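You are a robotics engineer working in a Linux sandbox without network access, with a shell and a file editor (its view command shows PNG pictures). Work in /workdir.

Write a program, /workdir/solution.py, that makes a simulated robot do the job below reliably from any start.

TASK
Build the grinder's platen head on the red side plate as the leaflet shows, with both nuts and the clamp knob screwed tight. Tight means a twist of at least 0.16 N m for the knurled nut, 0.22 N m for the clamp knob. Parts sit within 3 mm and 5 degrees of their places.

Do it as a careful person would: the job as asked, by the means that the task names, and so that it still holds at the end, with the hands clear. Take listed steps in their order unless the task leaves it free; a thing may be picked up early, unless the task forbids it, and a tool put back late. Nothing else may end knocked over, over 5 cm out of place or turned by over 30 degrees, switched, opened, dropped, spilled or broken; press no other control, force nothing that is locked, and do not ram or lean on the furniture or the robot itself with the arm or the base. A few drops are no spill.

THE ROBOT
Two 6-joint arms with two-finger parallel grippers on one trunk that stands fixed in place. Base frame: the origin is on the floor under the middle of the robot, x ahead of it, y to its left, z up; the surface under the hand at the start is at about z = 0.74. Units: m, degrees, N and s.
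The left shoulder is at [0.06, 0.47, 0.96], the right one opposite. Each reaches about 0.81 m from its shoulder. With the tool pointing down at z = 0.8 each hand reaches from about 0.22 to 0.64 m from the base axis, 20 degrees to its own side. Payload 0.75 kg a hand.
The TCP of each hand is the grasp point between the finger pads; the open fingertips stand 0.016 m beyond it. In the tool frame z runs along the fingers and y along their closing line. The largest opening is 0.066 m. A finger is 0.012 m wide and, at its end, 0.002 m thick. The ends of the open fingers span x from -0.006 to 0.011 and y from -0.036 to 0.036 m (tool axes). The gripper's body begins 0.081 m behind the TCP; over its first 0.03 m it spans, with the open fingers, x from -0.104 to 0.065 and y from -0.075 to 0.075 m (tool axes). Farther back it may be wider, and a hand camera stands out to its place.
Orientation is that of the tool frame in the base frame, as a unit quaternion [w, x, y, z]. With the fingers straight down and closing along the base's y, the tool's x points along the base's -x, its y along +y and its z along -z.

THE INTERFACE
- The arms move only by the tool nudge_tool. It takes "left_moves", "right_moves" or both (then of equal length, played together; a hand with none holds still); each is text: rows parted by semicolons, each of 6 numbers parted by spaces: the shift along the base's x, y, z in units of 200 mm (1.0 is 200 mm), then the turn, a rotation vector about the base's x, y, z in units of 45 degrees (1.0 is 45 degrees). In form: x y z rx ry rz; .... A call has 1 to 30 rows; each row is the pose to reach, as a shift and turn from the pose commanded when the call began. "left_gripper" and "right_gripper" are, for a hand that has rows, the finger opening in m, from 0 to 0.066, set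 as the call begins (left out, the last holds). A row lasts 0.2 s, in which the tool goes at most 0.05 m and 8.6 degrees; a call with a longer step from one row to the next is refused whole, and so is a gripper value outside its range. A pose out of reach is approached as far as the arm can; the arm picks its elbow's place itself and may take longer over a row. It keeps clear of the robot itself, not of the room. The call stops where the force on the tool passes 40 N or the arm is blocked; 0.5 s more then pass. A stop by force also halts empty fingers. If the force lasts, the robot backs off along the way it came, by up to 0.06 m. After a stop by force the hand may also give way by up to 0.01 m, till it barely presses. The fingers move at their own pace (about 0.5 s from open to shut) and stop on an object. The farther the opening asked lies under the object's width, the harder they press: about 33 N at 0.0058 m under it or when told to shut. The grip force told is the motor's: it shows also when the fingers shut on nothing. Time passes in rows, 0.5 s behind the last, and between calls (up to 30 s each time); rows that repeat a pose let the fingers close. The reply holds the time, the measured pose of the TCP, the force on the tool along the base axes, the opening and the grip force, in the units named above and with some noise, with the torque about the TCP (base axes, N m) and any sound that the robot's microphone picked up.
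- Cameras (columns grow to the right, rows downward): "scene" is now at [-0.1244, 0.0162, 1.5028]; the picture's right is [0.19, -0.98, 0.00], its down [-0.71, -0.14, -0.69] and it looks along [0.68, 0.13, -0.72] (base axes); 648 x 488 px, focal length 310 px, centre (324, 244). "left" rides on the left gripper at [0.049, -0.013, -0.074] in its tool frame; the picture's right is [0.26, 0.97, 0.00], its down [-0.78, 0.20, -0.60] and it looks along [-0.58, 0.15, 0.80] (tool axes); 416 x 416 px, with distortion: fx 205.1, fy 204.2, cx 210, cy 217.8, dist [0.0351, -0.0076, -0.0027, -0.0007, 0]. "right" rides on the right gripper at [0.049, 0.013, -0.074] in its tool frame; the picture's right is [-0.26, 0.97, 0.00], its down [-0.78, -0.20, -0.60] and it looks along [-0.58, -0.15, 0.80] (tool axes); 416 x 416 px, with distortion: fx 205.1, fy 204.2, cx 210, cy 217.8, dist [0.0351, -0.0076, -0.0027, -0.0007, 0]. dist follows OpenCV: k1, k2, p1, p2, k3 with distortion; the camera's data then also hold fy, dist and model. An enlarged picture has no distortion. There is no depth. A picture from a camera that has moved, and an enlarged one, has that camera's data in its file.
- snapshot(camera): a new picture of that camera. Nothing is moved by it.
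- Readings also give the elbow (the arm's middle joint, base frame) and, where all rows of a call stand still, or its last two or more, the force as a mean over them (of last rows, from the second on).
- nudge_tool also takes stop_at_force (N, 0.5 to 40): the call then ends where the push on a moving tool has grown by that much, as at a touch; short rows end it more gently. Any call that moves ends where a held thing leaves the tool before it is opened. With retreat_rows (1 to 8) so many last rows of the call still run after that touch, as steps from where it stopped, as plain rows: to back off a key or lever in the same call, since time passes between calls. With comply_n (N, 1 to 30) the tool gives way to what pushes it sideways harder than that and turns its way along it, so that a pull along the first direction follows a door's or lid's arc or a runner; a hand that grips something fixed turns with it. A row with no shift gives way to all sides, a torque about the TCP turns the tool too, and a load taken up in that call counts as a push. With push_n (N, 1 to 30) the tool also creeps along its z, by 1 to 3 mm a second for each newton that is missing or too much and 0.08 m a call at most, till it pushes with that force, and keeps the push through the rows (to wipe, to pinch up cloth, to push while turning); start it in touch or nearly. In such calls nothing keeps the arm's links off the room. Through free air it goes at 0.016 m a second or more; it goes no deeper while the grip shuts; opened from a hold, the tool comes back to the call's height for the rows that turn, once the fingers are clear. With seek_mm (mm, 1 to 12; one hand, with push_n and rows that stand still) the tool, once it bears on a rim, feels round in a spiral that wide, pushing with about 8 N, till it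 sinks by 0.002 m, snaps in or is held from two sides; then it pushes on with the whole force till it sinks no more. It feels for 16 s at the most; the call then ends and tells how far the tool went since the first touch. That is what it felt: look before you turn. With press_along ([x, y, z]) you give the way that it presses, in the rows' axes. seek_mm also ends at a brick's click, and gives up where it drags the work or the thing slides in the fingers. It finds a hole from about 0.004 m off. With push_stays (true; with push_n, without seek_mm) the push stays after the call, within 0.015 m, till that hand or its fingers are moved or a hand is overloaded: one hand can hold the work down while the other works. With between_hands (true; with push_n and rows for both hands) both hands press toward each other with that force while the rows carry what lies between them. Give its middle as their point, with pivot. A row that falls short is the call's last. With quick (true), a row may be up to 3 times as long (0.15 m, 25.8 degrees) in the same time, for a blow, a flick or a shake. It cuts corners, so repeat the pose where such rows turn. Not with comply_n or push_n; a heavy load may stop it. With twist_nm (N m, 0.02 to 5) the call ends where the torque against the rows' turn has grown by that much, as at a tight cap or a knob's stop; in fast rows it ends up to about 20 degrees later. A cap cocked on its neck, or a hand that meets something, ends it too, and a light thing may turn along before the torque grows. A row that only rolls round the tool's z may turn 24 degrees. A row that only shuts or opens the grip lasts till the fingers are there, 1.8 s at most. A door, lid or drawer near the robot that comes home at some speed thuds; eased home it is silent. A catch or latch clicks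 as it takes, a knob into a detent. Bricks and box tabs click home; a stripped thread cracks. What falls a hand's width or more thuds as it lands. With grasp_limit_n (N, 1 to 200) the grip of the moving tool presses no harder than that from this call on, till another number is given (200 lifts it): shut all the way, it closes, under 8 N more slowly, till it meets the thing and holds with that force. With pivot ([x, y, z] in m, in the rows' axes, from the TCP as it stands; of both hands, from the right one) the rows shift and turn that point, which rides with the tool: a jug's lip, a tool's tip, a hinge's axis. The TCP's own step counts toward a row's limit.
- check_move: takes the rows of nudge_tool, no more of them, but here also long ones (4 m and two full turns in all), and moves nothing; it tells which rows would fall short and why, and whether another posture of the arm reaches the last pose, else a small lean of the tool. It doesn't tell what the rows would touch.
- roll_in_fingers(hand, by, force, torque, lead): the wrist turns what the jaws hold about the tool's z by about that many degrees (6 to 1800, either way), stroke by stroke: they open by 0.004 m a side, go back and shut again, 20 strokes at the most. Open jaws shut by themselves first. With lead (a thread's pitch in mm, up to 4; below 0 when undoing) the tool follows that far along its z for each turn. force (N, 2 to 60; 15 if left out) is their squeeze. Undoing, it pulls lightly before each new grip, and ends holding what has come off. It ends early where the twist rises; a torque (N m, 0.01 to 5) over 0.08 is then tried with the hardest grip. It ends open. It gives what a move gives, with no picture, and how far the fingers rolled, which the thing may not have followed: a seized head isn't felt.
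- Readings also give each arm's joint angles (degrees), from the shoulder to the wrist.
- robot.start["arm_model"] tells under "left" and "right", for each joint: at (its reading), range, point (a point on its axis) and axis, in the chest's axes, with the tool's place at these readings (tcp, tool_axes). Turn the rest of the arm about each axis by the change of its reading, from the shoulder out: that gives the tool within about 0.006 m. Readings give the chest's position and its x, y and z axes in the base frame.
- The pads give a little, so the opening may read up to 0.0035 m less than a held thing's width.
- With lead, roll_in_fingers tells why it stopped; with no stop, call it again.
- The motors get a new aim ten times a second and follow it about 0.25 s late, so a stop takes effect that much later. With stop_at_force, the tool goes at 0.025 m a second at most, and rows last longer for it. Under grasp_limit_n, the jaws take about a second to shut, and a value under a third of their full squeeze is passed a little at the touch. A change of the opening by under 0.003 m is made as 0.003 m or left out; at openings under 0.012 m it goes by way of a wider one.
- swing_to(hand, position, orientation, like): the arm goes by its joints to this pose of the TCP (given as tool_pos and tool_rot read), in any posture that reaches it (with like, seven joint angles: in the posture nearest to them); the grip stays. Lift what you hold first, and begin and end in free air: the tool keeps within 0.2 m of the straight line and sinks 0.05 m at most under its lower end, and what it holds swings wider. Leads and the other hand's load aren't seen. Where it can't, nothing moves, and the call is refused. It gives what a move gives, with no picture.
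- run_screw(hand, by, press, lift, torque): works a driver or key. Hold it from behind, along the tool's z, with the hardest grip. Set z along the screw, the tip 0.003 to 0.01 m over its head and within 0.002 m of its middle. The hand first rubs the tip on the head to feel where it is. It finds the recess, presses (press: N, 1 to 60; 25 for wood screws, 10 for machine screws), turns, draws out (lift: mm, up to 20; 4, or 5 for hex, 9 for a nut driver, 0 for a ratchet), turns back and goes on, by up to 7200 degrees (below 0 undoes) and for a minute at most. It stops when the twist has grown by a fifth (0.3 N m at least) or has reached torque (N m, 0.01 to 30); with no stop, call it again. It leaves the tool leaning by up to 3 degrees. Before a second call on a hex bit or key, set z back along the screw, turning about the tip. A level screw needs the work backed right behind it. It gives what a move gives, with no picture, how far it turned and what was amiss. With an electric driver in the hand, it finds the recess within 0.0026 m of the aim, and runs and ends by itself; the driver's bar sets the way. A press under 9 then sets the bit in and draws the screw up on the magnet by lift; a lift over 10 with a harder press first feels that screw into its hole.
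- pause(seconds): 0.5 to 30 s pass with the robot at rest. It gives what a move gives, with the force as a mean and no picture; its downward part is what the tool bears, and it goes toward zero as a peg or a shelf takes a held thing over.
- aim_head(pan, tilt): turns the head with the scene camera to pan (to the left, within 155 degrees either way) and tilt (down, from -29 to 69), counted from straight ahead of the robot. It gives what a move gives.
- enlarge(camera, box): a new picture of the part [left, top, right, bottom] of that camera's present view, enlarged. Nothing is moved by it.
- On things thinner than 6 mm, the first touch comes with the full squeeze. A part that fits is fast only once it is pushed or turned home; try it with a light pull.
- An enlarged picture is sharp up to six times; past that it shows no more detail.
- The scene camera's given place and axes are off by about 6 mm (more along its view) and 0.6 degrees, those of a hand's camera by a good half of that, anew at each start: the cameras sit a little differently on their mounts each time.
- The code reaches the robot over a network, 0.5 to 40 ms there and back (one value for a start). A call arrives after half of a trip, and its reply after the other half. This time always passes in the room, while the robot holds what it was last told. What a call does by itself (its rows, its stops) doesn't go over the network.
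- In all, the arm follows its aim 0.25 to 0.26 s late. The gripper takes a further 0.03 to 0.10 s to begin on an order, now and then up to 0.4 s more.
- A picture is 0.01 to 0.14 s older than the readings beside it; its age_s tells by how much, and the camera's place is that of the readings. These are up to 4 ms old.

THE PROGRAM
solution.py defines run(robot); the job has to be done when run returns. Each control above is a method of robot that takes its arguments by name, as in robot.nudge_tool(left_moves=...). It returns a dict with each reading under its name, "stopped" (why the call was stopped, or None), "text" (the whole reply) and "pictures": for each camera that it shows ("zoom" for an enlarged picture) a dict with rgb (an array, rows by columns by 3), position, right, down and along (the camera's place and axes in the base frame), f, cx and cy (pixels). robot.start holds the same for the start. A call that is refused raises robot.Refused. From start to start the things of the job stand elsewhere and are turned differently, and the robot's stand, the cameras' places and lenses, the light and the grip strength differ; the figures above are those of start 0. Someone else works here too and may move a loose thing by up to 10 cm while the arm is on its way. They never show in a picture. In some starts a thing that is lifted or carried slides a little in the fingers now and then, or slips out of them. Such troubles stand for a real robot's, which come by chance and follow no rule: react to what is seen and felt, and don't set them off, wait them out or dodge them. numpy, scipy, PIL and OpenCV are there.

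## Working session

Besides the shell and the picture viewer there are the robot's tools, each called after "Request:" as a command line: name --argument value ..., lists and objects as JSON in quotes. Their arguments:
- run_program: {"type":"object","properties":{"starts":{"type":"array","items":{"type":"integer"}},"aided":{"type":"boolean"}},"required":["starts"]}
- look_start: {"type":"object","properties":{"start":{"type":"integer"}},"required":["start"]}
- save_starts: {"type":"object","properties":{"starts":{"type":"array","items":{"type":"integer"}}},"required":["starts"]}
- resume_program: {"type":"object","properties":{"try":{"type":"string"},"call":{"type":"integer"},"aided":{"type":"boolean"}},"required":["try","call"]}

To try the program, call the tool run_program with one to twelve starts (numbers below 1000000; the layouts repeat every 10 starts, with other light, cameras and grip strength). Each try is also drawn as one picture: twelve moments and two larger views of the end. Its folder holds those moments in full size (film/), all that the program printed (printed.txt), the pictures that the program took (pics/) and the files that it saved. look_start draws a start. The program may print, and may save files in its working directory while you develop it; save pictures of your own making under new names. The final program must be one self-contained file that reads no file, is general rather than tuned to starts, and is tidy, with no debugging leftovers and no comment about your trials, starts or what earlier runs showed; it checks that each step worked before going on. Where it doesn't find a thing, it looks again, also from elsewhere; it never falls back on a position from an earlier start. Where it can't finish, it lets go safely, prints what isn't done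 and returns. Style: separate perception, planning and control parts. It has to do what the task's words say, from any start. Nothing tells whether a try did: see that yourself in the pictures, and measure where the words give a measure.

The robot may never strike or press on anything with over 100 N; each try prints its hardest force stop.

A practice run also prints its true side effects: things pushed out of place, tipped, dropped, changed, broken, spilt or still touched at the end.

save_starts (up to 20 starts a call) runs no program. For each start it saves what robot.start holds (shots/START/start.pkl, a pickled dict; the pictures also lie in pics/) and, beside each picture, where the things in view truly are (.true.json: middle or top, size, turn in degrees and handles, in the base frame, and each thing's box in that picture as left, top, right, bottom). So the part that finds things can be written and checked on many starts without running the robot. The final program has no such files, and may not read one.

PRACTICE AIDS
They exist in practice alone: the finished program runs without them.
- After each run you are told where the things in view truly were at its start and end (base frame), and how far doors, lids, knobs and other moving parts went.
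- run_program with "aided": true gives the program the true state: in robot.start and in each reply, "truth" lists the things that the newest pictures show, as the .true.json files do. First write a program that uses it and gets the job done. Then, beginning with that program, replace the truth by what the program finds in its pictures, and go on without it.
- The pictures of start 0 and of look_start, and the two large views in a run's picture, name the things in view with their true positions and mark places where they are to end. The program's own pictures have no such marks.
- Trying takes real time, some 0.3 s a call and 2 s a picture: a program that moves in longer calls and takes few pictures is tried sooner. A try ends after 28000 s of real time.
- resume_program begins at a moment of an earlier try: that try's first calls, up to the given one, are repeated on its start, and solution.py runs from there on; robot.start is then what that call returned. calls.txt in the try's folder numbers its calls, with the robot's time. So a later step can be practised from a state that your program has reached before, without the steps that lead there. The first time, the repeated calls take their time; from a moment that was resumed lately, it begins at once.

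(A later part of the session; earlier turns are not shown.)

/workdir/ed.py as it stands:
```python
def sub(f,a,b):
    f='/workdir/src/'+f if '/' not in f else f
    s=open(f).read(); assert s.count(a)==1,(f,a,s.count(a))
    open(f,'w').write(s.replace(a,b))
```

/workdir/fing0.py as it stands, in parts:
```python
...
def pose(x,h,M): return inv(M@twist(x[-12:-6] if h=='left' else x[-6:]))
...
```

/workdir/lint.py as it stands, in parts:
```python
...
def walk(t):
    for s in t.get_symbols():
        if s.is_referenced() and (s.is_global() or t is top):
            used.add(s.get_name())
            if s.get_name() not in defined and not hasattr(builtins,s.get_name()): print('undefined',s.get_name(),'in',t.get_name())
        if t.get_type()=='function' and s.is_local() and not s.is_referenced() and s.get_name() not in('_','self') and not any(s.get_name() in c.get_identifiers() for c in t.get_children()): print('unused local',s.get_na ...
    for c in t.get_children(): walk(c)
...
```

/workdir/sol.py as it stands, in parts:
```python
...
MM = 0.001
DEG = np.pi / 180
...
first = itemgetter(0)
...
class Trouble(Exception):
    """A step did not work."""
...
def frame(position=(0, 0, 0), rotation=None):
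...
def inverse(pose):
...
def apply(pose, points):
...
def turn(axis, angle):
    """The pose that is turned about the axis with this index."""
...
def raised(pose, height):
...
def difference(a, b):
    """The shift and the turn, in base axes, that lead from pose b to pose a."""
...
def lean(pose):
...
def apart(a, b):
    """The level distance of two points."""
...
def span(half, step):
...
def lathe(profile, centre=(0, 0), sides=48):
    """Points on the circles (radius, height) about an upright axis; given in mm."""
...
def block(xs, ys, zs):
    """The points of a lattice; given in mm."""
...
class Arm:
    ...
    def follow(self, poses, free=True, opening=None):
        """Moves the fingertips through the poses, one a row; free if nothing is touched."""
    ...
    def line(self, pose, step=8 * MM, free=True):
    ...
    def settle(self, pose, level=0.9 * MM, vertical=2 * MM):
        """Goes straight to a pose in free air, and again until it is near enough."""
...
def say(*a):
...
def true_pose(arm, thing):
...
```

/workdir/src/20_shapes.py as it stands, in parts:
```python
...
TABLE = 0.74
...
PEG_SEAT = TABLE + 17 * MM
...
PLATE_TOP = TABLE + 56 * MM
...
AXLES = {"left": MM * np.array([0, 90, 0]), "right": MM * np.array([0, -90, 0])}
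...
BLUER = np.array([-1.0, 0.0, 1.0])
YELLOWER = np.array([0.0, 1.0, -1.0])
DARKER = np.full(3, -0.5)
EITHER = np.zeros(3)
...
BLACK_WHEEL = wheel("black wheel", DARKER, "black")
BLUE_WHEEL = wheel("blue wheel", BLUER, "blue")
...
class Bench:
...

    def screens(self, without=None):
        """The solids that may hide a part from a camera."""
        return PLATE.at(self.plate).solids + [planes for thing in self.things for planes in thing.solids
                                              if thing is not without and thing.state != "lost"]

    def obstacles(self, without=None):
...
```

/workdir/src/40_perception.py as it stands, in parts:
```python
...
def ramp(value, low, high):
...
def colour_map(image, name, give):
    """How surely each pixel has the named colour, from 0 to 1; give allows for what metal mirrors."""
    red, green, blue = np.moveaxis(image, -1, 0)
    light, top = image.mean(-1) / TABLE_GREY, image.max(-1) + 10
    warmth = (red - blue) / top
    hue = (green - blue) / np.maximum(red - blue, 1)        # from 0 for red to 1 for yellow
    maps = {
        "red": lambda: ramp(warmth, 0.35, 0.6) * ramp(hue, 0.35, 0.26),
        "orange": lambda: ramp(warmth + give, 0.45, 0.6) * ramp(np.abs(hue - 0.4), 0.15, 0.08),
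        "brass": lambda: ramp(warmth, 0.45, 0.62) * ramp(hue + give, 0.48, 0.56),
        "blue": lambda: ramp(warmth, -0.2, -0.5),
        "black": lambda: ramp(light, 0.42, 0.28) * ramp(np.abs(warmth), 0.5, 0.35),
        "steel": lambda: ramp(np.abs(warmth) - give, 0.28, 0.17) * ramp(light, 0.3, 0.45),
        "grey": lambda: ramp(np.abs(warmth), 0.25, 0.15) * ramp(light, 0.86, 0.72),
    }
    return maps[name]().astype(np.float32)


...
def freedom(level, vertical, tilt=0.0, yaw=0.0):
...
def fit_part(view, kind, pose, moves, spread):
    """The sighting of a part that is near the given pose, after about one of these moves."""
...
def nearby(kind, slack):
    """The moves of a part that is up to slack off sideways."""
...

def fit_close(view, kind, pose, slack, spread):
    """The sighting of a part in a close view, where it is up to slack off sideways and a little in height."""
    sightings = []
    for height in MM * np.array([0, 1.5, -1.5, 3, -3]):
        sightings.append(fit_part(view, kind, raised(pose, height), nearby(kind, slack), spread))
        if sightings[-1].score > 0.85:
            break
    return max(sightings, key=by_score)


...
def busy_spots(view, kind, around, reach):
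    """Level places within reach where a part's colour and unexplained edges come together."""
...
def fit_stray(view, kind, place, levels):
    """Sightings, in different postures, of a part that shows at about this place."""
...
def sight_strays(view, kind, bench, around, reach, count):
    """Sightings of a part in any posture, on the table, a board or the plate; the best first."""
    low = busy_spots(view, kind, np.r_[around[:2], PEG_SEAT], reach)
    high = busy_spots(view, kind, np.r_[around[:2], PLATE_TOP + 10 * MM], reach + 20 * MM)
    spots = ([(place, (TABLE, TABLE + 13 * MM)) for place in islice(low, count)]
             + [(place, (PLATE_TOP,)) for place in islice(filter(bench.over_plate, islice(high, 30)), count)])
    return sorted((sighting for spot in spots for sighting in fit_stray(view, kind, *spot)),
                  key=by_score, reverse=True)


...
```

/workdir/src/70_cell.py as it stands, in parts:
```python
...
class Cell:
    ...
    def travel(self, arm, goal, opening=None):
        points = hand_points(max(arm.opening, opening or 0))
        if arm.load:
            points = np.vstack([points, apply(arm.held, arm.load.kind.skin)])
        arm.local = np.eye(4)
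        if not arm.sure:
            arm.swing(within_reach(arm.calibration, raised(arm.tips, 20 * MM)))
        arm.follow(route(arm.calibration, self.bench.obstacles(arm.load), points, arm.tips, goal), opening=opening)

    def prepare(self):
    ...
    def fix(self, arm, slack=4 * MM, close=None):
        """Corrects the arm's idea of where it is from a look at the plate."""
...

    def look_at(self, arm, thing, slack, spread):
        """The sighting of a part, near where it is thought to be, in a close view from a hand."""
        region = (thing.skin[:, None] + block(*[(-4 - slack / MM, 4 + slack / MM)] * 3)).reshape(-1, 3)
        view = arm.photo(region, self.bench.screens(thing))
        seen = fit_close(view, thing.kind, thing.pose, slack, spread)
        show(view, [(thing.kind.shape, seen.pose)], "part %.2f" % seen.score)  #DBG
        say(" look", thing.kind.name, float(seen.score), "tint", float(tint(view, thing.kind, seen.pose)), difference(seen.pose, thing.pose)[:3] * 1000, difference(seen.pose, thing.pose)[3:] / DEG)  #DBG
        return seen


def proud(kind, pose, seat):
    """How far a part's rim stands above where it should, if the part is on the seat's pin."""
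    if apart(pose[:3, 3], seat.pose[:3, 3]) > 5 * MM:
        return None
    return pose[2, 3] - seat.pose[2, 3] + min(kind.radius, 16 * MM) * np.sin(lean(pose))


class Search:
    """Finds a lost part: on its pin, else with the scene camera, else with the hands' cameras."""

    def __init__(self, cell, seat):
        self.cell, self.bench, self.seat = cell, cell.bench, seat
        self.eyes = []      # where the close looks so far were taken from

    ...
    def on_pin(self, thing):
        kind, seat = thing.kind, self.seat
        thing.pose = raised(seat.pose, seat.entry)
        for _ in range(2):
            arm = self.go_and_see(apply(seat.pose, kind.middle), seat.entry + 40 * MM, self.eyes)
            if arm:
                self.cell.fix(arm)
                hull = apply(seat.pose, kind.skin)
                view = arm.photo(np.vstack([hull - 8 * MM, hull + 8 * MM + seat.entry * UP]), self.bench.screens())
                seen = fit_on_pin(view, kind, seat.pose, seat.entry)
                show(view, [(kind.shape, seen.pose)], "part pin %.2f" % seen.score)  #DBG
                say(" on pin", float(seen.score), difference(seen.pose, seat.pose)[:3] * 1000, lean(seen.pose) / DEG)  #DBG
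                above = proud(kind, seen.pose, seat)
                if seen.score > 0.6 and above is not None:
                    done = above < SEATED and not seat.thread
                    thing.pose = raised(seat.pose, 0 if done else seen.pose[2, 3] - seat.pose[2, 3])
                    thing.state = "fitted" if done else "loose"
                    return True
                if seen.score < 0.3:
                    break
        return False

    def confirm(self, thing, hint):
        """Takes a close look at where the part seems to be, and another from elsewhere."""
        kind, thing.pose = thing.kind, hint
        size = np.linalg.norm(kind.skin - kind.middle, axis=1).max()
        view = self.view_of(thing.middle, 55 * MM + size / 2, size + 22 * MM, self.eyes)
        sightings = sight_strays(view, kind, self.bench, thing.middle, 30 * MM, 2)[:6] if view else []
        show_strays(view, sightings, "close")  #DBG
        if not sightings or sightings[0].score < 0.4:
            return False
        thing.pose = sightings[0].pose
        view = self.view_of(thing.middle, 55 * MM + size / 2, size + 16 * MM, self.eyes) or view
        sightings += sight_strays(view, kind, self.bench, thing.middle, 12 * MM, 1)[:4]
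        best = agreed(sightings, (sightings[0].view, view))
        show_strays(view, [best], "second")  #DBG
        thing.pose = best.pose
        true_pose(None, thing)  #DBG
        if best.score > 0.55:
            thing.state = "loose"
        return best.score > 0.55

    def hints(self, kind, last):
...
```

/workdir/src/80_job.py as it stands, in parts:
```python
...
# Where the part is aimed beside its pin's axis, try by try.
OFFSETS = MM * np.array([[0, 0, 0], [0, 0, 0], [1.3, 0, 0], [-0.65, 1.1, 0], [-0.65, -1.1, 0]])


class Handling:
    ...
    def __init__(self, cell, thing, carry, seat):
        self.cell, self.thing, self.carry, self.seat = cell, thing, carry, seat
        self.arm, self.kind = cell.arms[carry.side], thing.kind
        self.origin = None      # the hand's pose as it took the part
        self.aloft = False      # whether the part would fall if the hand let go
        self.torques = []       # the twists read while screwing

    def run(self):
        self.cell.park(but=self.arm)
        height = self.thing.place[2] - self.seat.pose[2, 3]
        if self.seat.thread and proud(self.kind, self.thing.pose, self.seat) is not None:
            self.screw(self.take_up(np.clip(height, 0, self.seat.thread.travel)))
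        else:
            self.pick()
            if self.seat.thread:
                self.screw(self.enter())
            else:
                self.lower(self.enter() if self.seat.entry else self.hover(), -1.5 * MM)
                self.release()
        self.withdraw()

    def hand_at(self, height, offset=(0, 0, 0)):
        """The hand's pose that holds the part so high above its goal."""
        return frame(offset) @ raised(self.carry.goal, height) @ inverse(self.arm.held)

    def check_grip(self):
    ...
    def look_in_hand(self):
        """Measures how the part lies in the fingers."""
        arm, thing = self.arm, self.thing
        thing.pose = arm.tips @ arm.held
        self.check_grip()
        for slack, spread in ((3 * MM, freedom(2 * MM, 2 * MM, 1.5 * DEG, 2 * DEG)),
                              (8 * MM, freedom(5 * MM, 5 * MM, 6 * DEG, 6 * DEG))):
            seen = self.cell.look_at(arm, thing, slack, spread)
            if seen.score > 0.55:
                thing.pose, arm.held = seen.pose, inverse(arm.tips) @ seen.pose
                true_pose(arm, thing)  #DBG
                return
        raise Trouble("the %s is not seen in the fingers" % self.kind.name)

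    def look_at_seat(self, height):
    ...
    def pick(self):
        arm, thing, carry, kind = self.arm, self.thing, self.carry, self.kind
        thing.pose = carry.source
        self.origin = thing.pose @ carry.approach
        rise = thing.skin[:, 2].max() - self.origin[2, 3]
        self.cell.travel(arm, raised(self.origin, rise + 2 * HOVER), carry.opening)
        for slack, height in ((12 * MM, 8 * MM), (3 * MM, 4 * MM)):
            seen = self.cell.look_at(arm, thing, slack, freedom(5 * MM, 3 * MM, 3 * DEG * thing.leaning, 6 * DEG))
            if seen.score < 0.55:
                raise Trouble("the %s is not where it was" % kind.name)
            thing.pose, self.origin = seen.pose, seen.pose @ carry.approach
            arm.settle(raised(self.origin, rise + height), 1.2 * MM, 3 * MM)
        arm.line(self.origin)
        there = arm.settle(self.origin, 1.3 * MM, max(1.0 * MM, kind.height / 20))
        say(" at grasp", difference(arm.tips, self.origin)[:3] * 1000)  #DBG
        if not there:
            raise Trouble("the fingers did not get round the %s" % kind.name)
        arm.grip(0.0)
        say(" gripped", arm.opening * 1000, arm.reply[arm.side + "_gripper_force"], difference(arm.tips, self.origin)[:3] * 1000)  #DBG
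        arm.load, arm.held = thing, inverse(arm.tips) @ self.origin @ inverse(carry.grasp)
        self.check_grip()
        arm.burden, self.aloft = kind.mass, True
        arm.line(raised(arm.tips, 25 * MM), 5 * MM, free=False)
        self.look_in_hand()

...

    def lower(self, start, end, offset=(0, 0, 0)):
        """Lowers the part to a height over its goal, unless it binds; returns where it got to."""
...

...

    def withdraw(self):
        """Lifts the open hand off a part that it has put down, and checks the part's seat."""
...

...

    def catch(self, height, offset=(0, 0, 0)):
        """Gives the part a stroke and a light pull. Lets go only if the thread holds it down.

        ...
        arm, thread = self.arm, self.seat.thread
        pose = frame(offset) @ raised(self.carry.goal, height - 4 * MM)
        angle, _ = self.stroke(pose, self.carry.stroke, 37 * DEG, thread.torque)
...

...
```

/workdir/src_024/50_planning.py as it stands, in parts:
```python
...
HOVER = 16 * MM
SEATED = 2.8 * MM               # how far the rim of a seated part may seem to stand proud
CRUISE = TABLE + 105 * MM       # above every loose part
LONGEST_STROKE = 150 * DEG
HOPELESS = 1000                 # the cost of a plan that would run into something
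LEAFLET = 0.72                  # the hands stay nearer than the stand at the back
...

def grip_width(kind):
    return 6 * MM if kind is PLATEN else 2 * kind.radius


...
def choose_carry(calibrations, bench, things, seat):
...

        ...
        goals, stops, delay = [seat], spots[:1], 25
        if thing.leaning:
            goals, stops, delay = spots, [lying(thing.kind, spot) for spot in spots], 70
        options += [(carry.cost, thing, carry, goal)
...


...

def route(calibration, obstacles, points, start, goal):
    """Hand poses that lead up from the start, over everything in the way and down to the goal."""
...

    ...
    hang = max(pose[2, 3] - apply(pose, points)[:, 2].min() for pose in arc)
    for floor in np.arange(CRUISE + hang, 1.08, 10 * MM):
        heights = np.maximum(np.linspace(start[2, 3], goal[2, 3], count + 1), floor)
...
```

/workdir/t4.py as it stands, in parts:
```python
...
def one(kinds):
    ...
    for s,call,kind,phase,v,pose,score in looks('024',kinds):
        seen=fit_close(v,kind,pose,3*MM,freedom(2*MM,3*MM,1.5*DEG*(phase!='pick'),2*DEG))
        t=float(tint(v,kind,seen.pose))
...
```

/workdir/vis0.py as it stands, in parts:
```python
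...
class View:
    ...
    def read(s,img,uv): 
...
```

```bash
cd /workdir; cat > /tmp/e1.py <<'EOF'
from ed import sub
# ---- perception
sub('40_perception.py','ramp(light, 0.3, 0.45),','ramp(light + give / 2, 0.3, 0.45),')
sub('40_perception.py','''def fit_close(view, kind, pose, slack, spread):
    """The sighting of a part in a close view, where it is up to slack off sideways and a little in height."""
    sightings = []
    for height in MM * np.array([0, 1.5, -1.5, 3, -3]):
        sightings.append(fit_part(view, kind, raised(pose, height), nearby(kind, slack), spread))
''','''def fit_close(view, kind, guesses, slack, spread):
    """The sighting of a part in a close view, where it is up to slack beside one of the guesses."""
    sightings = []
    for guess in guesses:
        sightings.append(fit_part(view, kind, guess, nearby(kind, slack), spread))
''')
sub('40_perception.py','''    """Sightings of a part in any posture, on the table, a board or the plate; the best first."""
    low = busy_spots(view, kind, np.r_[around[:2], PEG_SEAT], reach)
    high = busy_spots(view, kind, np.r_[around[:2], PLATE_TOP + 10 * MM], reach + 20 * MM)
    spots = ([(place, (TABLE, TABLE + 13 * MM)) for place in islice(low, count)]
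             + [(place, (PLATE_TOP,)) for place in islice(filter(bench.over_plate, islice(high, 30)), count)])
    return sorted((sighting for spot in spots for sighting in fit_stray(view, kind, *spot)),
                  key=by_score, reverse=True)
''','''    """Sightings of a part in any posture, on the table, a board, the plate or an axle; the best first."""
    sightings = []
    for levels, there, wider in (((TABLE, TABLE + 13 * MM), None, 0), ((PLATE_TOP,), bench.over_plate, 20 * MM),
                                 ((PLATE_TOP + 66 * MM, PLATE_TOP + 75 * MM), bench.over_axle, 20 * MM)):
        spots = busy_spots(view, kind, np.r_[around[:2], np.mean(levels) + 10 * MM], reach + wider)
        for place in islice(filter(there, islice(spots, 30)) if there else spots, count):
            sightings += [seen for seen in fit_stray(view, kind, place, levels) if not bench.knows(kind, seen.pose)]
    return sorted(sightings, key=by_score, reverse=True)
''')
sub('20_shapes.py','''    def screens(self, without=None):''','''    def over_axle(self, place):
        return min(apart(place, apply(self.plate, axle)) for axle in AXLES.values()) < 25 * MM

    def knows(self, kind, pose):
        """Whether a part that is seen in this pose is one that is not lost."""
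        return any(np.linalg.norm(apply(pose, kind.middle) - thing.middle) < 1.3 * kind.radius
                   for thing in self.things if thing.kind is kind and thing.state != "lost")

    def screens(self, without=None):''')
# ---- planning
sub('70_cell.py','''def proud(kind, pose, seat):
    """How far a part's rim stands above where it should, if the part is on the seat's pin."""
    if apart(pose[:3, 3], seat.pose[:3, 3]) > 5 * MM:
        return None
    return pose[2, 3] - seat.pose[2, 3] + min(kind.radius, 16 * MM) * np.sin(lean(pose))


''','')
sub('50_planning.py','''def grip_width(kind):''','''def proud(kind, pose, seat):
    """How far a part's rim stands above where it should, if the part is on the seat's pin."""
    if apart(pose[:3, 3], seat.pose[:3, 3]) > 5.5 * MM or lean(pose) > 15 * DEG:
        return None
    return pose[2, 3] - seat.pose[2, 3] + min(kind.radius, 16 * MM) * np.sin(lean(pose))


def gate(kind, seat):
    """The height above its seat at which a part has to be in line; a wheel's is that of its bearing."""
    return 6 * MM if kind in (BLACK_WHEEL, BLUE_WHEEL) else seat.entry


def grip_width(kind):''')
sub('50_planning.py','''        if thing.leaning:
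            goals, stops''','''        if thing.leaning and proud(thing.kind, thing.pose, seat) is None:
            goals, stops''')
sub('50_planning.py','''def route(calibration, obstacles, points, start, goal):''','''def route(calibration, obstacles, points, start, goal, cruise):''')
sub('50_planning.py','np.arange(CRUISE + hang, 1.08, 10 * MM)','np.arange(cruise + hang, 1.08, 10 * MM)')
sub('50_planning.py','''CRUISE = TABLE + 105 * MM       # above every loose part
''','''CRUISE = TABLE + 105 * MM       # above every loose part
LOW_CRUISE = TABLE + 25 * MM    # a heavy part is not lifted higher than it has to be
''')
sub('70_cell.py','''        arm.follow(route(arm.calibration, self.bench.obstacles(arm.load), points, arm.tips, goal), opening=opening)
''','''        arm.follow(route(arm.calibration, self.bench.obstacles(arm.load), points, arm.tips, goal,
                         LOW_CRUISE if arm.burden else CRUISE), opening=opening)
''')
# ---- cell
sub('70_cell.py','''    def look_at(self, arm, thing, slack, spread):
        """The sighting of a part, near where it is thought to be, in a close view from a hand."""''','''    def look_at(self, arm, thing, slack, spread, others=()):
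        """The sighting, in a close view from a hand, of a part near its supposed pose or one of the others."""''')
sub('70_cell.py','''        seen = fit_close(view, thing.kind, thing.pose, slack, spread)
''','''        guesses = [raised(thing.pose, height * MM) for height in (0, 1.5, -1.5, 3, -3)]
        seen = fit_close(view, thing.kind, guesses + list(others), slack, spread)
''')
sub('70_cell.py','''                    thing.pose = raised(seat.pose, 0 if done else seen.pose[2, 3] - seat.pose[2, 3])
                    thing.state = "fitted" if done else "loose"
''','''                    thing.pose, thing.state = (seat.pose, "fitted") if done else (seen.pose, "loose")
''')
sub('70_cell.py','''        if best.score > 0.55:
            thing.state = "loose"
        return best.score > 0.55
''','''        if best.score > 0.55 and not self.bench.knows(kind, best.pose):
            thing.state = "loose"
        return thing.state == "loose"
''')
# ---- job
sub('80_job.py','''OFFSETS = MM * np.array([[0, 0, 0], [0, 0, 0], [1.3, 0, 0], [-0.65, 1.1, 0], [-0.65, -1.1, 0]])
''','''OFFSETS = MM * np.array([[0, 0, 0], [0, 0, 0], [-1.2, 0, 0], [0.6, 1, 0], [0.6, -1, 0]])
MOST_DRIFT = MM * np.array([2, 2, 3])
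''')
sub('80_job.py','''        self.torques = []       # the twists read while screwing
''','''        self.offset = OFFSETS[0]
        self.drift = np.zeros(3)    # how far the hand ends beside its aim on the way down
        self.torques = []       # the twists read while screwing
''')
sub('80_job.py','''                self.lower(self.enter() if self.seat.entry else self.hover(), -1.5 * MM)
''','''                self.lower(self.enter() if self.seat.entry else self.hover(), -1.5 * MM, 10 * MM)
''')
sub('80_job.py','''    def hand_at(self, height, offset=(0, 0, 0)):
        """The hand's pose that holds the part so high above its goal."""
        return frame(offset) @ raised(self.carry.goal, height) @ inverse(self.arm.held)
''','''    def hand_at(self, height):
        """The hand's pose that holds the part so high above its goal."""
        return frame(self.offset) @ raised(self.carry.goal, height) @ inverse(self.arm.held)
''')
sub('80_job.py','''        for slack, spread in ((3 * MM, freedom(2 * MM, 2 * MM, 1.5 * DEG, 2 * DEG)),
                              (8 * MM, freedom(5 * MM, 5 * MM, 6 * DEG, 6 * DEG))):
            seen = self.cell.look_at(arm, thing, slack, spread)
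            if seen.score > 0.55:
                thing.pose, arm.held = seen.pose, inverse(arm.tips) @ seen.pose
                true_pose(arm, thing)  #DBG
                return
        raise Trouble("the %s is not seen in the fingers" % self.kind.name)
''','''        seen = self.cell.look_at(arm, thing, 3 * MM, freedom(2 * MM, 2 * MM, 1.5 * DEG, 2 * DEG))
        if seen.score < 0.78:
            swivelled = [arm.tips @ turn(1, angle) @ arm.held for angle in span(35 * DEG, 7 * DEG)]
            anew = self.cell.look_at(arm, thing, 8 * MM, freedom(5 * MM, 5 * MM, 5 * DEG, 5 * DEG), swivelled)
            seen = anew if anew.score > seen.score + 0.05 else seen
        if seen.score < 0.55:
            raise Trouble("the %s is not seen in the fingers" % self.kind.name)
        thing.pose, arm.held = seen.pose, inverse(arm.tips) @ seen.pose
        true_pose(arm, thing)  #DBG
''')
sub('80_job.py','''        for slack, height in ((12 * MM, 8 * MM), (3 * MM, 4 * MM)):
            seen = self.cell.look_at(arm, thing, slack, freedom(5 * MM, 3 * MM, 3 * DEG * thing.leaning, 6 * DEG))
            if seen.score < 0.55:
''','''        spread = freedom(5 * MM, 3 * MM, 3 * DEG if lean(thing.pose) > 0.5 * DEG else 0, 6 * DEG)
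        for slack, least, height in ((12 * MM, 0.55, 8 * MM), (3 * MM, 0.45, 4 * MM)):
            seen = self.cell.look_at(arm, thing, slack, spread)
            if seen.score < least:
''')
s=open('src/80_job.py').read()
a=s.index('    def lower(self'); b=s.index('    def withdraw(self')
s=s[:a]+'''    def step(self, height, wiggle=0.0):
        """Takes the part to a height over its goal, or round a small circle there; returns its miss."""
        target = self.hand_at(height)
        aim = frame(-self.drift) @ target
        if wiggle:
            circle = lathe([(wiggle / MM, 0)], sides=8)
            self.arm.follow([frame(shift) @ aim for shift in (*circle, circle[0])] + [aim], free=False)
        else:
            self.arm.line(aim, 3 * MM, free=False)
        miss = difference(self.arm.tips, target)[:3]
        say("  wiggle" if wiggle else "  lower", height * 1000, miss * 1000, "drift", self.drift * 1000, self.arm.opening * 1000)  #DBG
        return miss

    def approach(self, start, end):
        """Comes down through free air, learning the hand's drift, till it ends in line; tells if it does."""
        last = end + MM * np.array([8, 4, 0])
        heights = np.r_[np.arange(start - 10 * MM, end + 10 * MM, -10 * MM), last]
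        for attempt in range(5):
            self.arm.settle(self.hand_at(start), 1.5 * MM, 3 * MM)
            for height in heights:
                miss = self.step(height)
                if miss[2] > 6 * MM:
                    return False
                self.drift = np.clip(self.drift + 0.6 * miss, -MOST_DRIFT, MOST_DRIFT)
            if np.linalg.norm(miss[:2]) < (0.6 + 0.2 * attempt) * MM:
                return True
            start, heights = end + 12 * MM, last
        return False

    def lower(self, start, end, stride):
        """Lowers the part to a height over its goal, wiggling it where it binds; returns where it got to."""
        for height in np.linspace(start, end, max(int(np.ceil((start - end) / stride)), 1) + 1)[1:]:
            miss = self.step(height)
            for wiggle in (1.5 * MM, 3 * MM):
                if self.seat.entry and miss[2] > 3 * MM + max(-height, 0):
                    miss = self.step(height, wiggle)
            if miss[2] > 6 * MM or np.linalg.norm(miss[:2]) > 4 * MM:
                break
        return height + miss[2]

    def hover(self):
        """Brings the part over a spot on the table; returns its height then."""
        self.cell.travel(self.arm, self.hand_at(HOVER))
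        self.look_in_hand()
        self.arm.settle(self.hand_at(6 * MM), 3 * MM, 3 * MM)
        return 6 * MM

    def start_on(self):
        """Tries once to start the part onto its pin; returns its height then, or infinity if it is not on."""
        seat, level = self.seat, gate(self.kind, self.seat)
        if not self.approach(seat.entry + HOVER, level + 3.5 * MM):
            return np.inf
        say(" at entry", difference(self.arm.tips, self.hand_at(level + 3.5 * MM))[:3] * 1000)  #DBG
        true_pose(self.arm, self.thing)  #DBG
        if seat.thread:
            self.step(seat.thread.travel - 3.5 * MM)
            return self.catch(seat.thread.travel)
        height = self.lower(level + 3.5 * MM, level - 6.5 * MM, 3.4 * MM)
        if height > level - 3.7 * MM:
            return np.inf
        held = self.arm.held
        self.look_in_hand()
        if lean(self.thing.pose) > 8 * DEG:
            return np.inf
        self.arm.held = held
        return height

    def enter(self):
        """Brings the part over its pin and starts it onto that; returns its height then."""
        arm, seat = self.arm, self.seat
        self.cell.travel(arm, self.hand_at(seat.entry + HOVER))
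        for self.offset in OFFSETS:
            self.cell.fix(arm, close=apply(seat.pose, block((-35, 35), (-35, 35), (-10, seat.entry / MM))))
            self.look_in_hand()
            height = self.start_on()
            if np.isfinite(height):
                self.aloft = False
                return height
            say(" RETRY")  #DBG
            rise = seat.pose[2, 3] + seat.entry + HOVER - (arm.tips @ arm.held)[2, 3]
            arm.line(raised(arm.tips, rise), 5 * MM)
        raise Trouble("the %s does not go on" % self.kind.name)

'''+s[b:]
open('src/80_job.py','w').write(s)
sub('80_job.py','def catch(self, height, offset=(0, 0, 0)):','def catch(self, height):')
sub('80_job.py','pose = frame(offset) @ raised(self.carry.goal, height - 4 * MM)','pose = frame(self.offset) @ raised(self.carry.goal, height - 4 * MM)')
sub('/workdir/t4.py','fit_close(v,kind,pose,3*MM,','fit_close(v,kind,[raised(pose,h*MM) for h in (0,1.5,-1.5,3,-3)],3*MM,')
EOF
python3 /tmp/e1.py && python3 build.py && python3 lint.py; cat x5.py; cat rs.py; cat build.py
```

```text
unused local centre in lathe
unused local circle in lathe
unused local back in at
unused local centre in plate_shape
unused local arc in plate_shape
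unused local inner in hand_points
unused local .0 in genexpr
unused local state in having
unused local kind in having
unused local kinds in add_boards
unused local .0 in genexpr
unused local .0 in genexpr
unused local .0 in genexpr
unused local .0 in genexpr
unused local without in screens
unused local without in obstacles
unused local centres in weight_torques
unused local image in sample
unused local spacing in visible_edges
unused local .0 in genexpr
unused local .0 in genexpr
unused local .0 in genexpr
unused local .0 in genexpr
unused local .0 in genexpr
unused local pose in tint
unused local .0 in genexpr
unused local .0 in genexpr
unused local .0 in genexpr
unused local views in find_parts
unused local .0 in genexpr
unused local .0 in genexpr
unused local .0 in genexpr
unused local .0 in genexpr
unused local pixel in fit_stray
unused local moves in best_of
unused local .0 in genexpr
unused local views in agreed
unused local sighting in agreed
unused local .0 in genexpr
unused local .0 in genexpr
unused local points in clearances
unused local margins in clearances
unused local .0 in genexpr
unused local .0 in genexpr
unused local .0 in genexpr
unused local grasp in best_goal
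unused local bearing in best_goal
unused local .0 in genexpr
unused local crowding in staging_seats
unused local bench in carries
unused local thing in carries
unused local planners in carries
unused local .0 in genexpr
unused local .0 in genexpr
unused local .0 in genexpr
unused local .0 in genexpr
unused local origin in send
unused local .0 in genexpr
unused local behind_plate in survey
unused local .0 in genexpr
unused local pose in stroke
unused local .0 in genexpr
unused local .0 in genexpr
unused local .0 in genexpr
unused local pic in restore
unused local v in lambda
unused globals ['YELLOWER', 'restore']
unused methods [] unused attrs []
foreign attrs ['BORDER_REPLICATE', 'CC_STAT_AREA', 'GaussianBlur', 'INTER_LINEAR', 'LINE_AA', 'SCATTER', 'SPREAD', 'T', '_replace', 'abs', 'add', 'aim_head', 'all', 'angle', 'any', 'append', 'arange', 'arccos', 'arctan2', 'argmax', 'argmin', 'argsort', 'array', 'as_matrix', 'as_quat', 'as_rotvec', 'asarray', 'astype', 'b64decode', 'boxPoints', 'c_', 'ceil', 'cholesky', 'circle', 'clip', 'coloured', 'column_stack', 'concatenate', 'connectedComponentsWithStats', 'convexHull', 'copy', 'cos', 'count', 'cross', 'cues', 'cumprod', 'cumsum', 'decompress', 'delete', 'diag', 'dump', 'ends', 'enlarge', 'entry', 'equations', 'exp', 'float32', 'format_exc', 'from_matrix', 'from_quat', 'from_rotvec', 'full', 'get', 'goal', 'gradient', 'grasp', 'height', 'hypot', 'imwrite', 'index', 'inf', 'information', 'insert', 'inv', 'isfinite', 'items', 'join', 'linalg', 'linspace', 'loads', 'log', 'lstsq', 'mass', 'max', 'maximum', 'mean', 'median', 'meshgrid', 'min', 'minAreaRect', 'minimum', 'moveaxis', 'ndarray', 'norm', 'normals', 'nudge_tool', 'ones', 'ones_like', 'pi', 'pitch', 'plain', 'plate', 'printoptions', 'ptp', 'putText', 'quality', 'r_', 'radius',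 'ravel', 'remap', 'repeat', 'replace', 'reshape', 'roll', 'round', 'score', 'searchsorted', 'shape', 'sign', 'sin', 'solve', 'source', 'split', 'splitlines', 'sqrt', 'stack', 'sum', 'svd', 'swing_to', 'tan', 'thread', 'tile', 'time', 'tolist', 'torque', 'transpose', 'uint8', 'unique', 'unravel_index', 'update', 'values', 'view', 'vstack', 'where', 'write', 'zeros']
long lines [(2105, 126), (2106, 143), (2112, 155), (2126, 131), (2131, 241), (2150, 148), (2151, 132), (2163, 136)]
def main(job):
    for a in job.arms.values(): a.sure = True
    left = assemble(job)
    print("left", [(k.name, w) for k, w, _ in left])
    job.park()
"""rs.py RUN CALL extra.py : builds solution.py that restores the checkpoint and calls main(job)"""
import sys,glob,base64,zlib,build
run,call,extra=sys.argv[1:4]
f=glob.glob('/workdir/runs/%s*/ck%04d_*.pkl'%(run,int(call)))[0]
blob=base64.b64encode(zlib.compress(open(f,'rb').read())).decode()
open('/tmp/extra.py','w').write(open(extra).read()+'''

BLOB = %r
def run(robot):
    robot = Spy(robot)
    try:
        main(restore(robot, BLOB))
    except Trouble as t:
        print("Not done:", t)
    finally:
        save()
'''%blob)
build.build('/tmp/extra.py'); build.build(out='sol.py'); print(f)
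import glob,sys,re
def build(extra=None,final=False,out='solution.py'):
    txt='\n\n'.join(open(f).read().rstrip('\n')+'\n' for f in sorted(glob.glob('/workdir/src/[0-9]*.py')) if not(final and 'dbg' in f))
    if final: txt=''.join(l for l in txt.splitlines(True) if '#DBG' not in l)
    if extra: txt+='\n\n'+open(extra).read()
    open('/workdir/'+out,'w').write(txt); compile(txt,out,'exec')
if __name__=='__main__':
    a=sys.argv[1:]
    if a==['final']: build(final=True)
    else: build(a[0] if a else None); build(out='sol.py')
```

```bash
cd /workdir; python3 - <<'EOF'
from ed import sub
sub('20_shapes.py','''YELLOWER = np.array([0.0, 1.0, -1.0])
''','')
sub('/workdir/lint.py',"print('unused local'","0 and print('unused local'") if "print('unused local'" in open('lint.py').read() else None
EOF
cat > x7.py <<'EOF'
_steps = assembly_steps
assembly_steps = lambda plate: _steps(plate)[:4]
EOF
python3 build.py x7.py; python3 lint.py | cut -c1-200
```

```text
unused globals ['restore']
unused methods [] unused attrs []
foreign attrs ['BORDER_REPLICATE', 'CC_STAT_AREA', 'GaussianBlur', 'INTER_LINEAR', 'LINE_AA', 'SCATTER', 'SPREAD', 'T', '_replace', 'abs', 'add', 'aim_head', 'all', 'angle', 'any', 'append', 'arange',
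long lines [(2104, 126), (2105, 143), (2111, 155), (2125, 131), (2130, 241), (2149, 148), (2150, 132), (2162, 136)]
```

Request:
run_program --starts '[306,309,301]' --aided true

```text
start 306: the program ran to its end; ended at 307 s after 190 calls; force stops 0; side effects: none; picture: runs/025_start306/film.png
truly, at the start (base frame, m): short spacer middle [0.459, 0.346, 0.763], turned -118.0 degrees; sealed bearing middle [0.516, 0.456, 0.762], turned -118.0 degrees; distance sleeve middle [0.47, -0.067, 0.775], turned -105.0 degrees; rubber tyred wheel middle [0.518, -0.302, 0.764], turned -92.0 degrees; sealed bearing middle [0.571, 0.427, 0.762], turned -118.0 degrees; thrust washer middle [0.626, 0.398, 0.759], turned -118.0 degrees; short spacer middle [0.514, 0.317, 0.763], turned -118.0 degrees; sealed bearing middle [0.488, 0.401, 0.762], turned -118.0 degrees; distance sleeve middle [0.454, -0.127, 0.775], turned -105.0 degrees; blue idler wheel middle [0.626, -0.263, 0.764], turned -109.0 degrees; sealed bearing middle [0.543, 0.372, 0.762], turned -118.0 degrees; thrust washer middle [0.598, 0.343, 0.759], turned -118.0 degrees; flat platen middle [0.613, -0.08, 0.772], turned -87.0 degrees; knurled nut middle [0.41, -0.051, 0.764], turned -105.0 degrees; knurled nut middle [0.394, -0.111, 0.764], turned -105.0 degrees; clamp knob middle [0.569, 0.288, 0.795], turned -118.0 degrees
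truly, at the end (base frame, m): short spacer middle [0.49, 0.19, 0.802], turned -131.0 degrees; sealed bearing middle [0.516, 0.456, 0.762], turned -118.0 degrees; distance sleeve middle [0.47, -0.067, 0.775], turned -105.0 degrees; rubber tyred wheel middle [0.518, -0.302, 0.764], turned -92.0 degrees; sealed bearing middle [0.571, 0.427, 0.762], turned -118.0 degrees; thrust washer middle [0.626, 0.398, 0.759], turned -118.0 degrees; short spacer middle [0.49, 0.01, 0.802], turned -179.0 degrees; sealed bearing middle [0.49, 0.19, 0.813], turned -140.0 degrees; distance sleeve middle [0.454, -0.127, 0.775], turned -105.0 degrees; blue idler wheel middle [0.626, -0.263, 0.764], turned -109.0 degrees; sealed bearing middle [0.49, 0.01, 0.813], turned -177.0 degrees; thrust washer middle [0.598, 0.343, 0.759], turned -118.0 degrees; flat platen middle [0.613, -0.08, 0.772], turned -87.0 degrees; knurled nut middle [0.41, -0.051, 0.764], turned -105.0 degrees; knurled nut middle [0.394, -0.111, 0.764], turned -105.0 degrees; clamp knob middle [0.569, 0.288, 0.795], turned -118.0 degrees
The platen head is built.

start 309: the program ran to its end; ended at 310 s after 197 calls; force stops 0; side effects: none; picture: runs/025_start309/film.png
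truly, at the start (base frame, m): short spacer middle [0.483, 0.274, 0.763], turned -88.0 degrees; sealed bearing middle [0.478, 0.398, 0.762], turned -88.0 degrees; distance sleeve middle [0.49, -0.103, 0.775], turned -120.0 degrees; rubber tyred wheel middle [0.489, -0.298, 0.764], turned -96.0 degrees; sealed bearing middle [0.54, 0.4, 0.762], turned -88.0 degrees; thrust washer middle [0.602, 0.403, 0.759], turned -88.0 degrees; short spacer middle [0.545, 0.276, 0.763], turned -88.0 degrees; sealed bearing middle [0.481, 0.336, 0.762], turned -88.0 degrees; distance sleeve middle [0.459, -0.156, 0.775], turned -120.0 degrees; blue idler wheel middle [0.656, -0.266, 0.764], turned -92.0 degrees; sealed bearing middle [0.542, 0.338, 0.762], turned -88.0 degrees; thrust washer middle [0.604, 0.341, 0.759], turned -88.0 degrees; flat platen middle [0.643, -0.093, 0.772], turned -113.0 degrees; knurled nut middle [0.437, -0.071, 0.764], turned -120.0 degrees; knurled nut middle [0.405, -0.125, 0.764], turned -120.0 degrees; clamp knob middle [0.607, 0.279, 0.795], turned -88.0 degrees
truly, at the end (base frame, m): short spacer middle [0.49, 0.19, 0.802], turned -91.0 degrees; sealed bearing middle [0.49, 0.19, 0.813], turned -111.0 degrees; distance sleeve middle [0.49, -0.103, 0.775], turned -120.0 degrees; rubber tyred wheel middle [0.489, -0.298, 0.764], turned -96.0 degrees; sealed bearing middle [0.49, 0.01, 0.813], turned -124.0 degrees; thrust washer middle [0.602, 0.403, 0.759], turned -88.0 degrees; short spacer middle [0.49, 0.01, 0.802], turned -115.0 degrees; sealed bearing middle [0.481, 0.336, 0.762], turned -88.0 degrees; distance sleeve middle [0.459, -0.156, 0.775], turned -120.0 degrees; blue idler wheel middle [0.656, -0.266, 0.764], turned -92.0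 degrees; sealed bearing middle [0.542, 0.338, 0.762], turned -88.0 degrees; thrust washer middle [0.604, 0.341, 0.759], turned -88.0 degrees; flat platen middle [0.643, -0.093, 0.772], turned -113.0 degrees; knurled nut middle [0.437, -0.071, 0.764], turned -120.0 degrees; knurled nut middle [0.405, -0.125, 0.764], turned -120.0 degrees; clamp knob middle [0.607, 0.279, 0.795], turned -88.0 degrees
The platen head is built.

start 301: the program ran to its end; ended at 368 s after 222 calls; force stops 0; side effects: none; picture: runs/025_start301/film.png
truly, at the start (base frame, m): short spacer middle [0.37, 0.104, 0.763], turned -67.0 degrees; sealed bearing middle [0.32, 0.218, 0.762], turned -67.0 degrees; distance sleeve middle [0.518, -0.158, 0.775], turned -110.0 degrees; rubber tyred wheel middle [0.498, -0.313, 0.764], turned -117.0 degrees; sealed bearing middle [0.377, 0.243, 0.762], turned -67.0 degrees; thrust washer middle [0.434, 0.267, 0.759], turned -67.0 degrees; short spacer middle [0.427, 0.129, 0.763], turned -67.0 degrees; sealed bearing middle [0.345, 0.161, 0.762], turned -67.0 degrees; distance sleeve middle [0.497, -0.216, 0.775], turned -110.0 degrees; blue idler wheel middle [0.606, -0.333, 0.764], turned -127.0 degrees; sealed bearing middle [0.402, 0.186, 0.762], turned -67.0 degrees; thrust washer middle [0.459, 0.21, 0.759], turned -67.0 degrees; flat platen middle [0.657, -0.168, 0.772], turned -86.0 degrees; knurled nut middle [0.46, -0.136, 0.764], turned -110.0 degrees; knurled nut middle [0.439, -0.195, 0.764], turned -110.0 degrees; clamp knob middle [0.484, 0.154, 0.795], turned -67.0 degrees
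truly, at the end (base frame, m): short spacer middle [0.49, 0.09, 0.802], turned -58.0 degrees; sealed bearing middle [0.32, 0.218, 0.762], turned -67.0 degrees; distance sleeve middle [0.518, -0.158, 0.775], turned -110.0 degrees; rubber tyred wheel middle [0.498, -0.313, 0.764], turned -117.0 degrees; sealed bearing middle [0.377, 0.242, 0.762], turned -67.0 degrees; thrust washer middle [0.434, 0.267, 0.759], turned -67.0 degrees; short spacer middle [0.49, -0.09, 0.802], turned -72.0 degrees; sealed bearing middle [0.49, -0.09, 0.813], turned -75.0 degrees; distance sleeve middle [0.497, -0.216, 0.775], turned -110.0 degrees; blue idler wheel middle [0.606, -0.333, 0.764], turned -127.0 degrees; sealed bearing middle [0.49, 0.09, 0.813], turned -67.0 degrees; thrust washer middle [0.459, 0.21, 0.759], turned -67.0 degrees; flat platen middle [0.657, -0.168, 0.772], turned -86.0 degrees; knurled nut middle [0.46, -0.136, 0.764], turned -110.0 degrees; knurled nut middle [0.439, -0.195, 0.764], turned -110.0 degrees; clamp knob middle [0.483, 0.153, 0.795], turned -66.0 degrees
The platen head is built.
```

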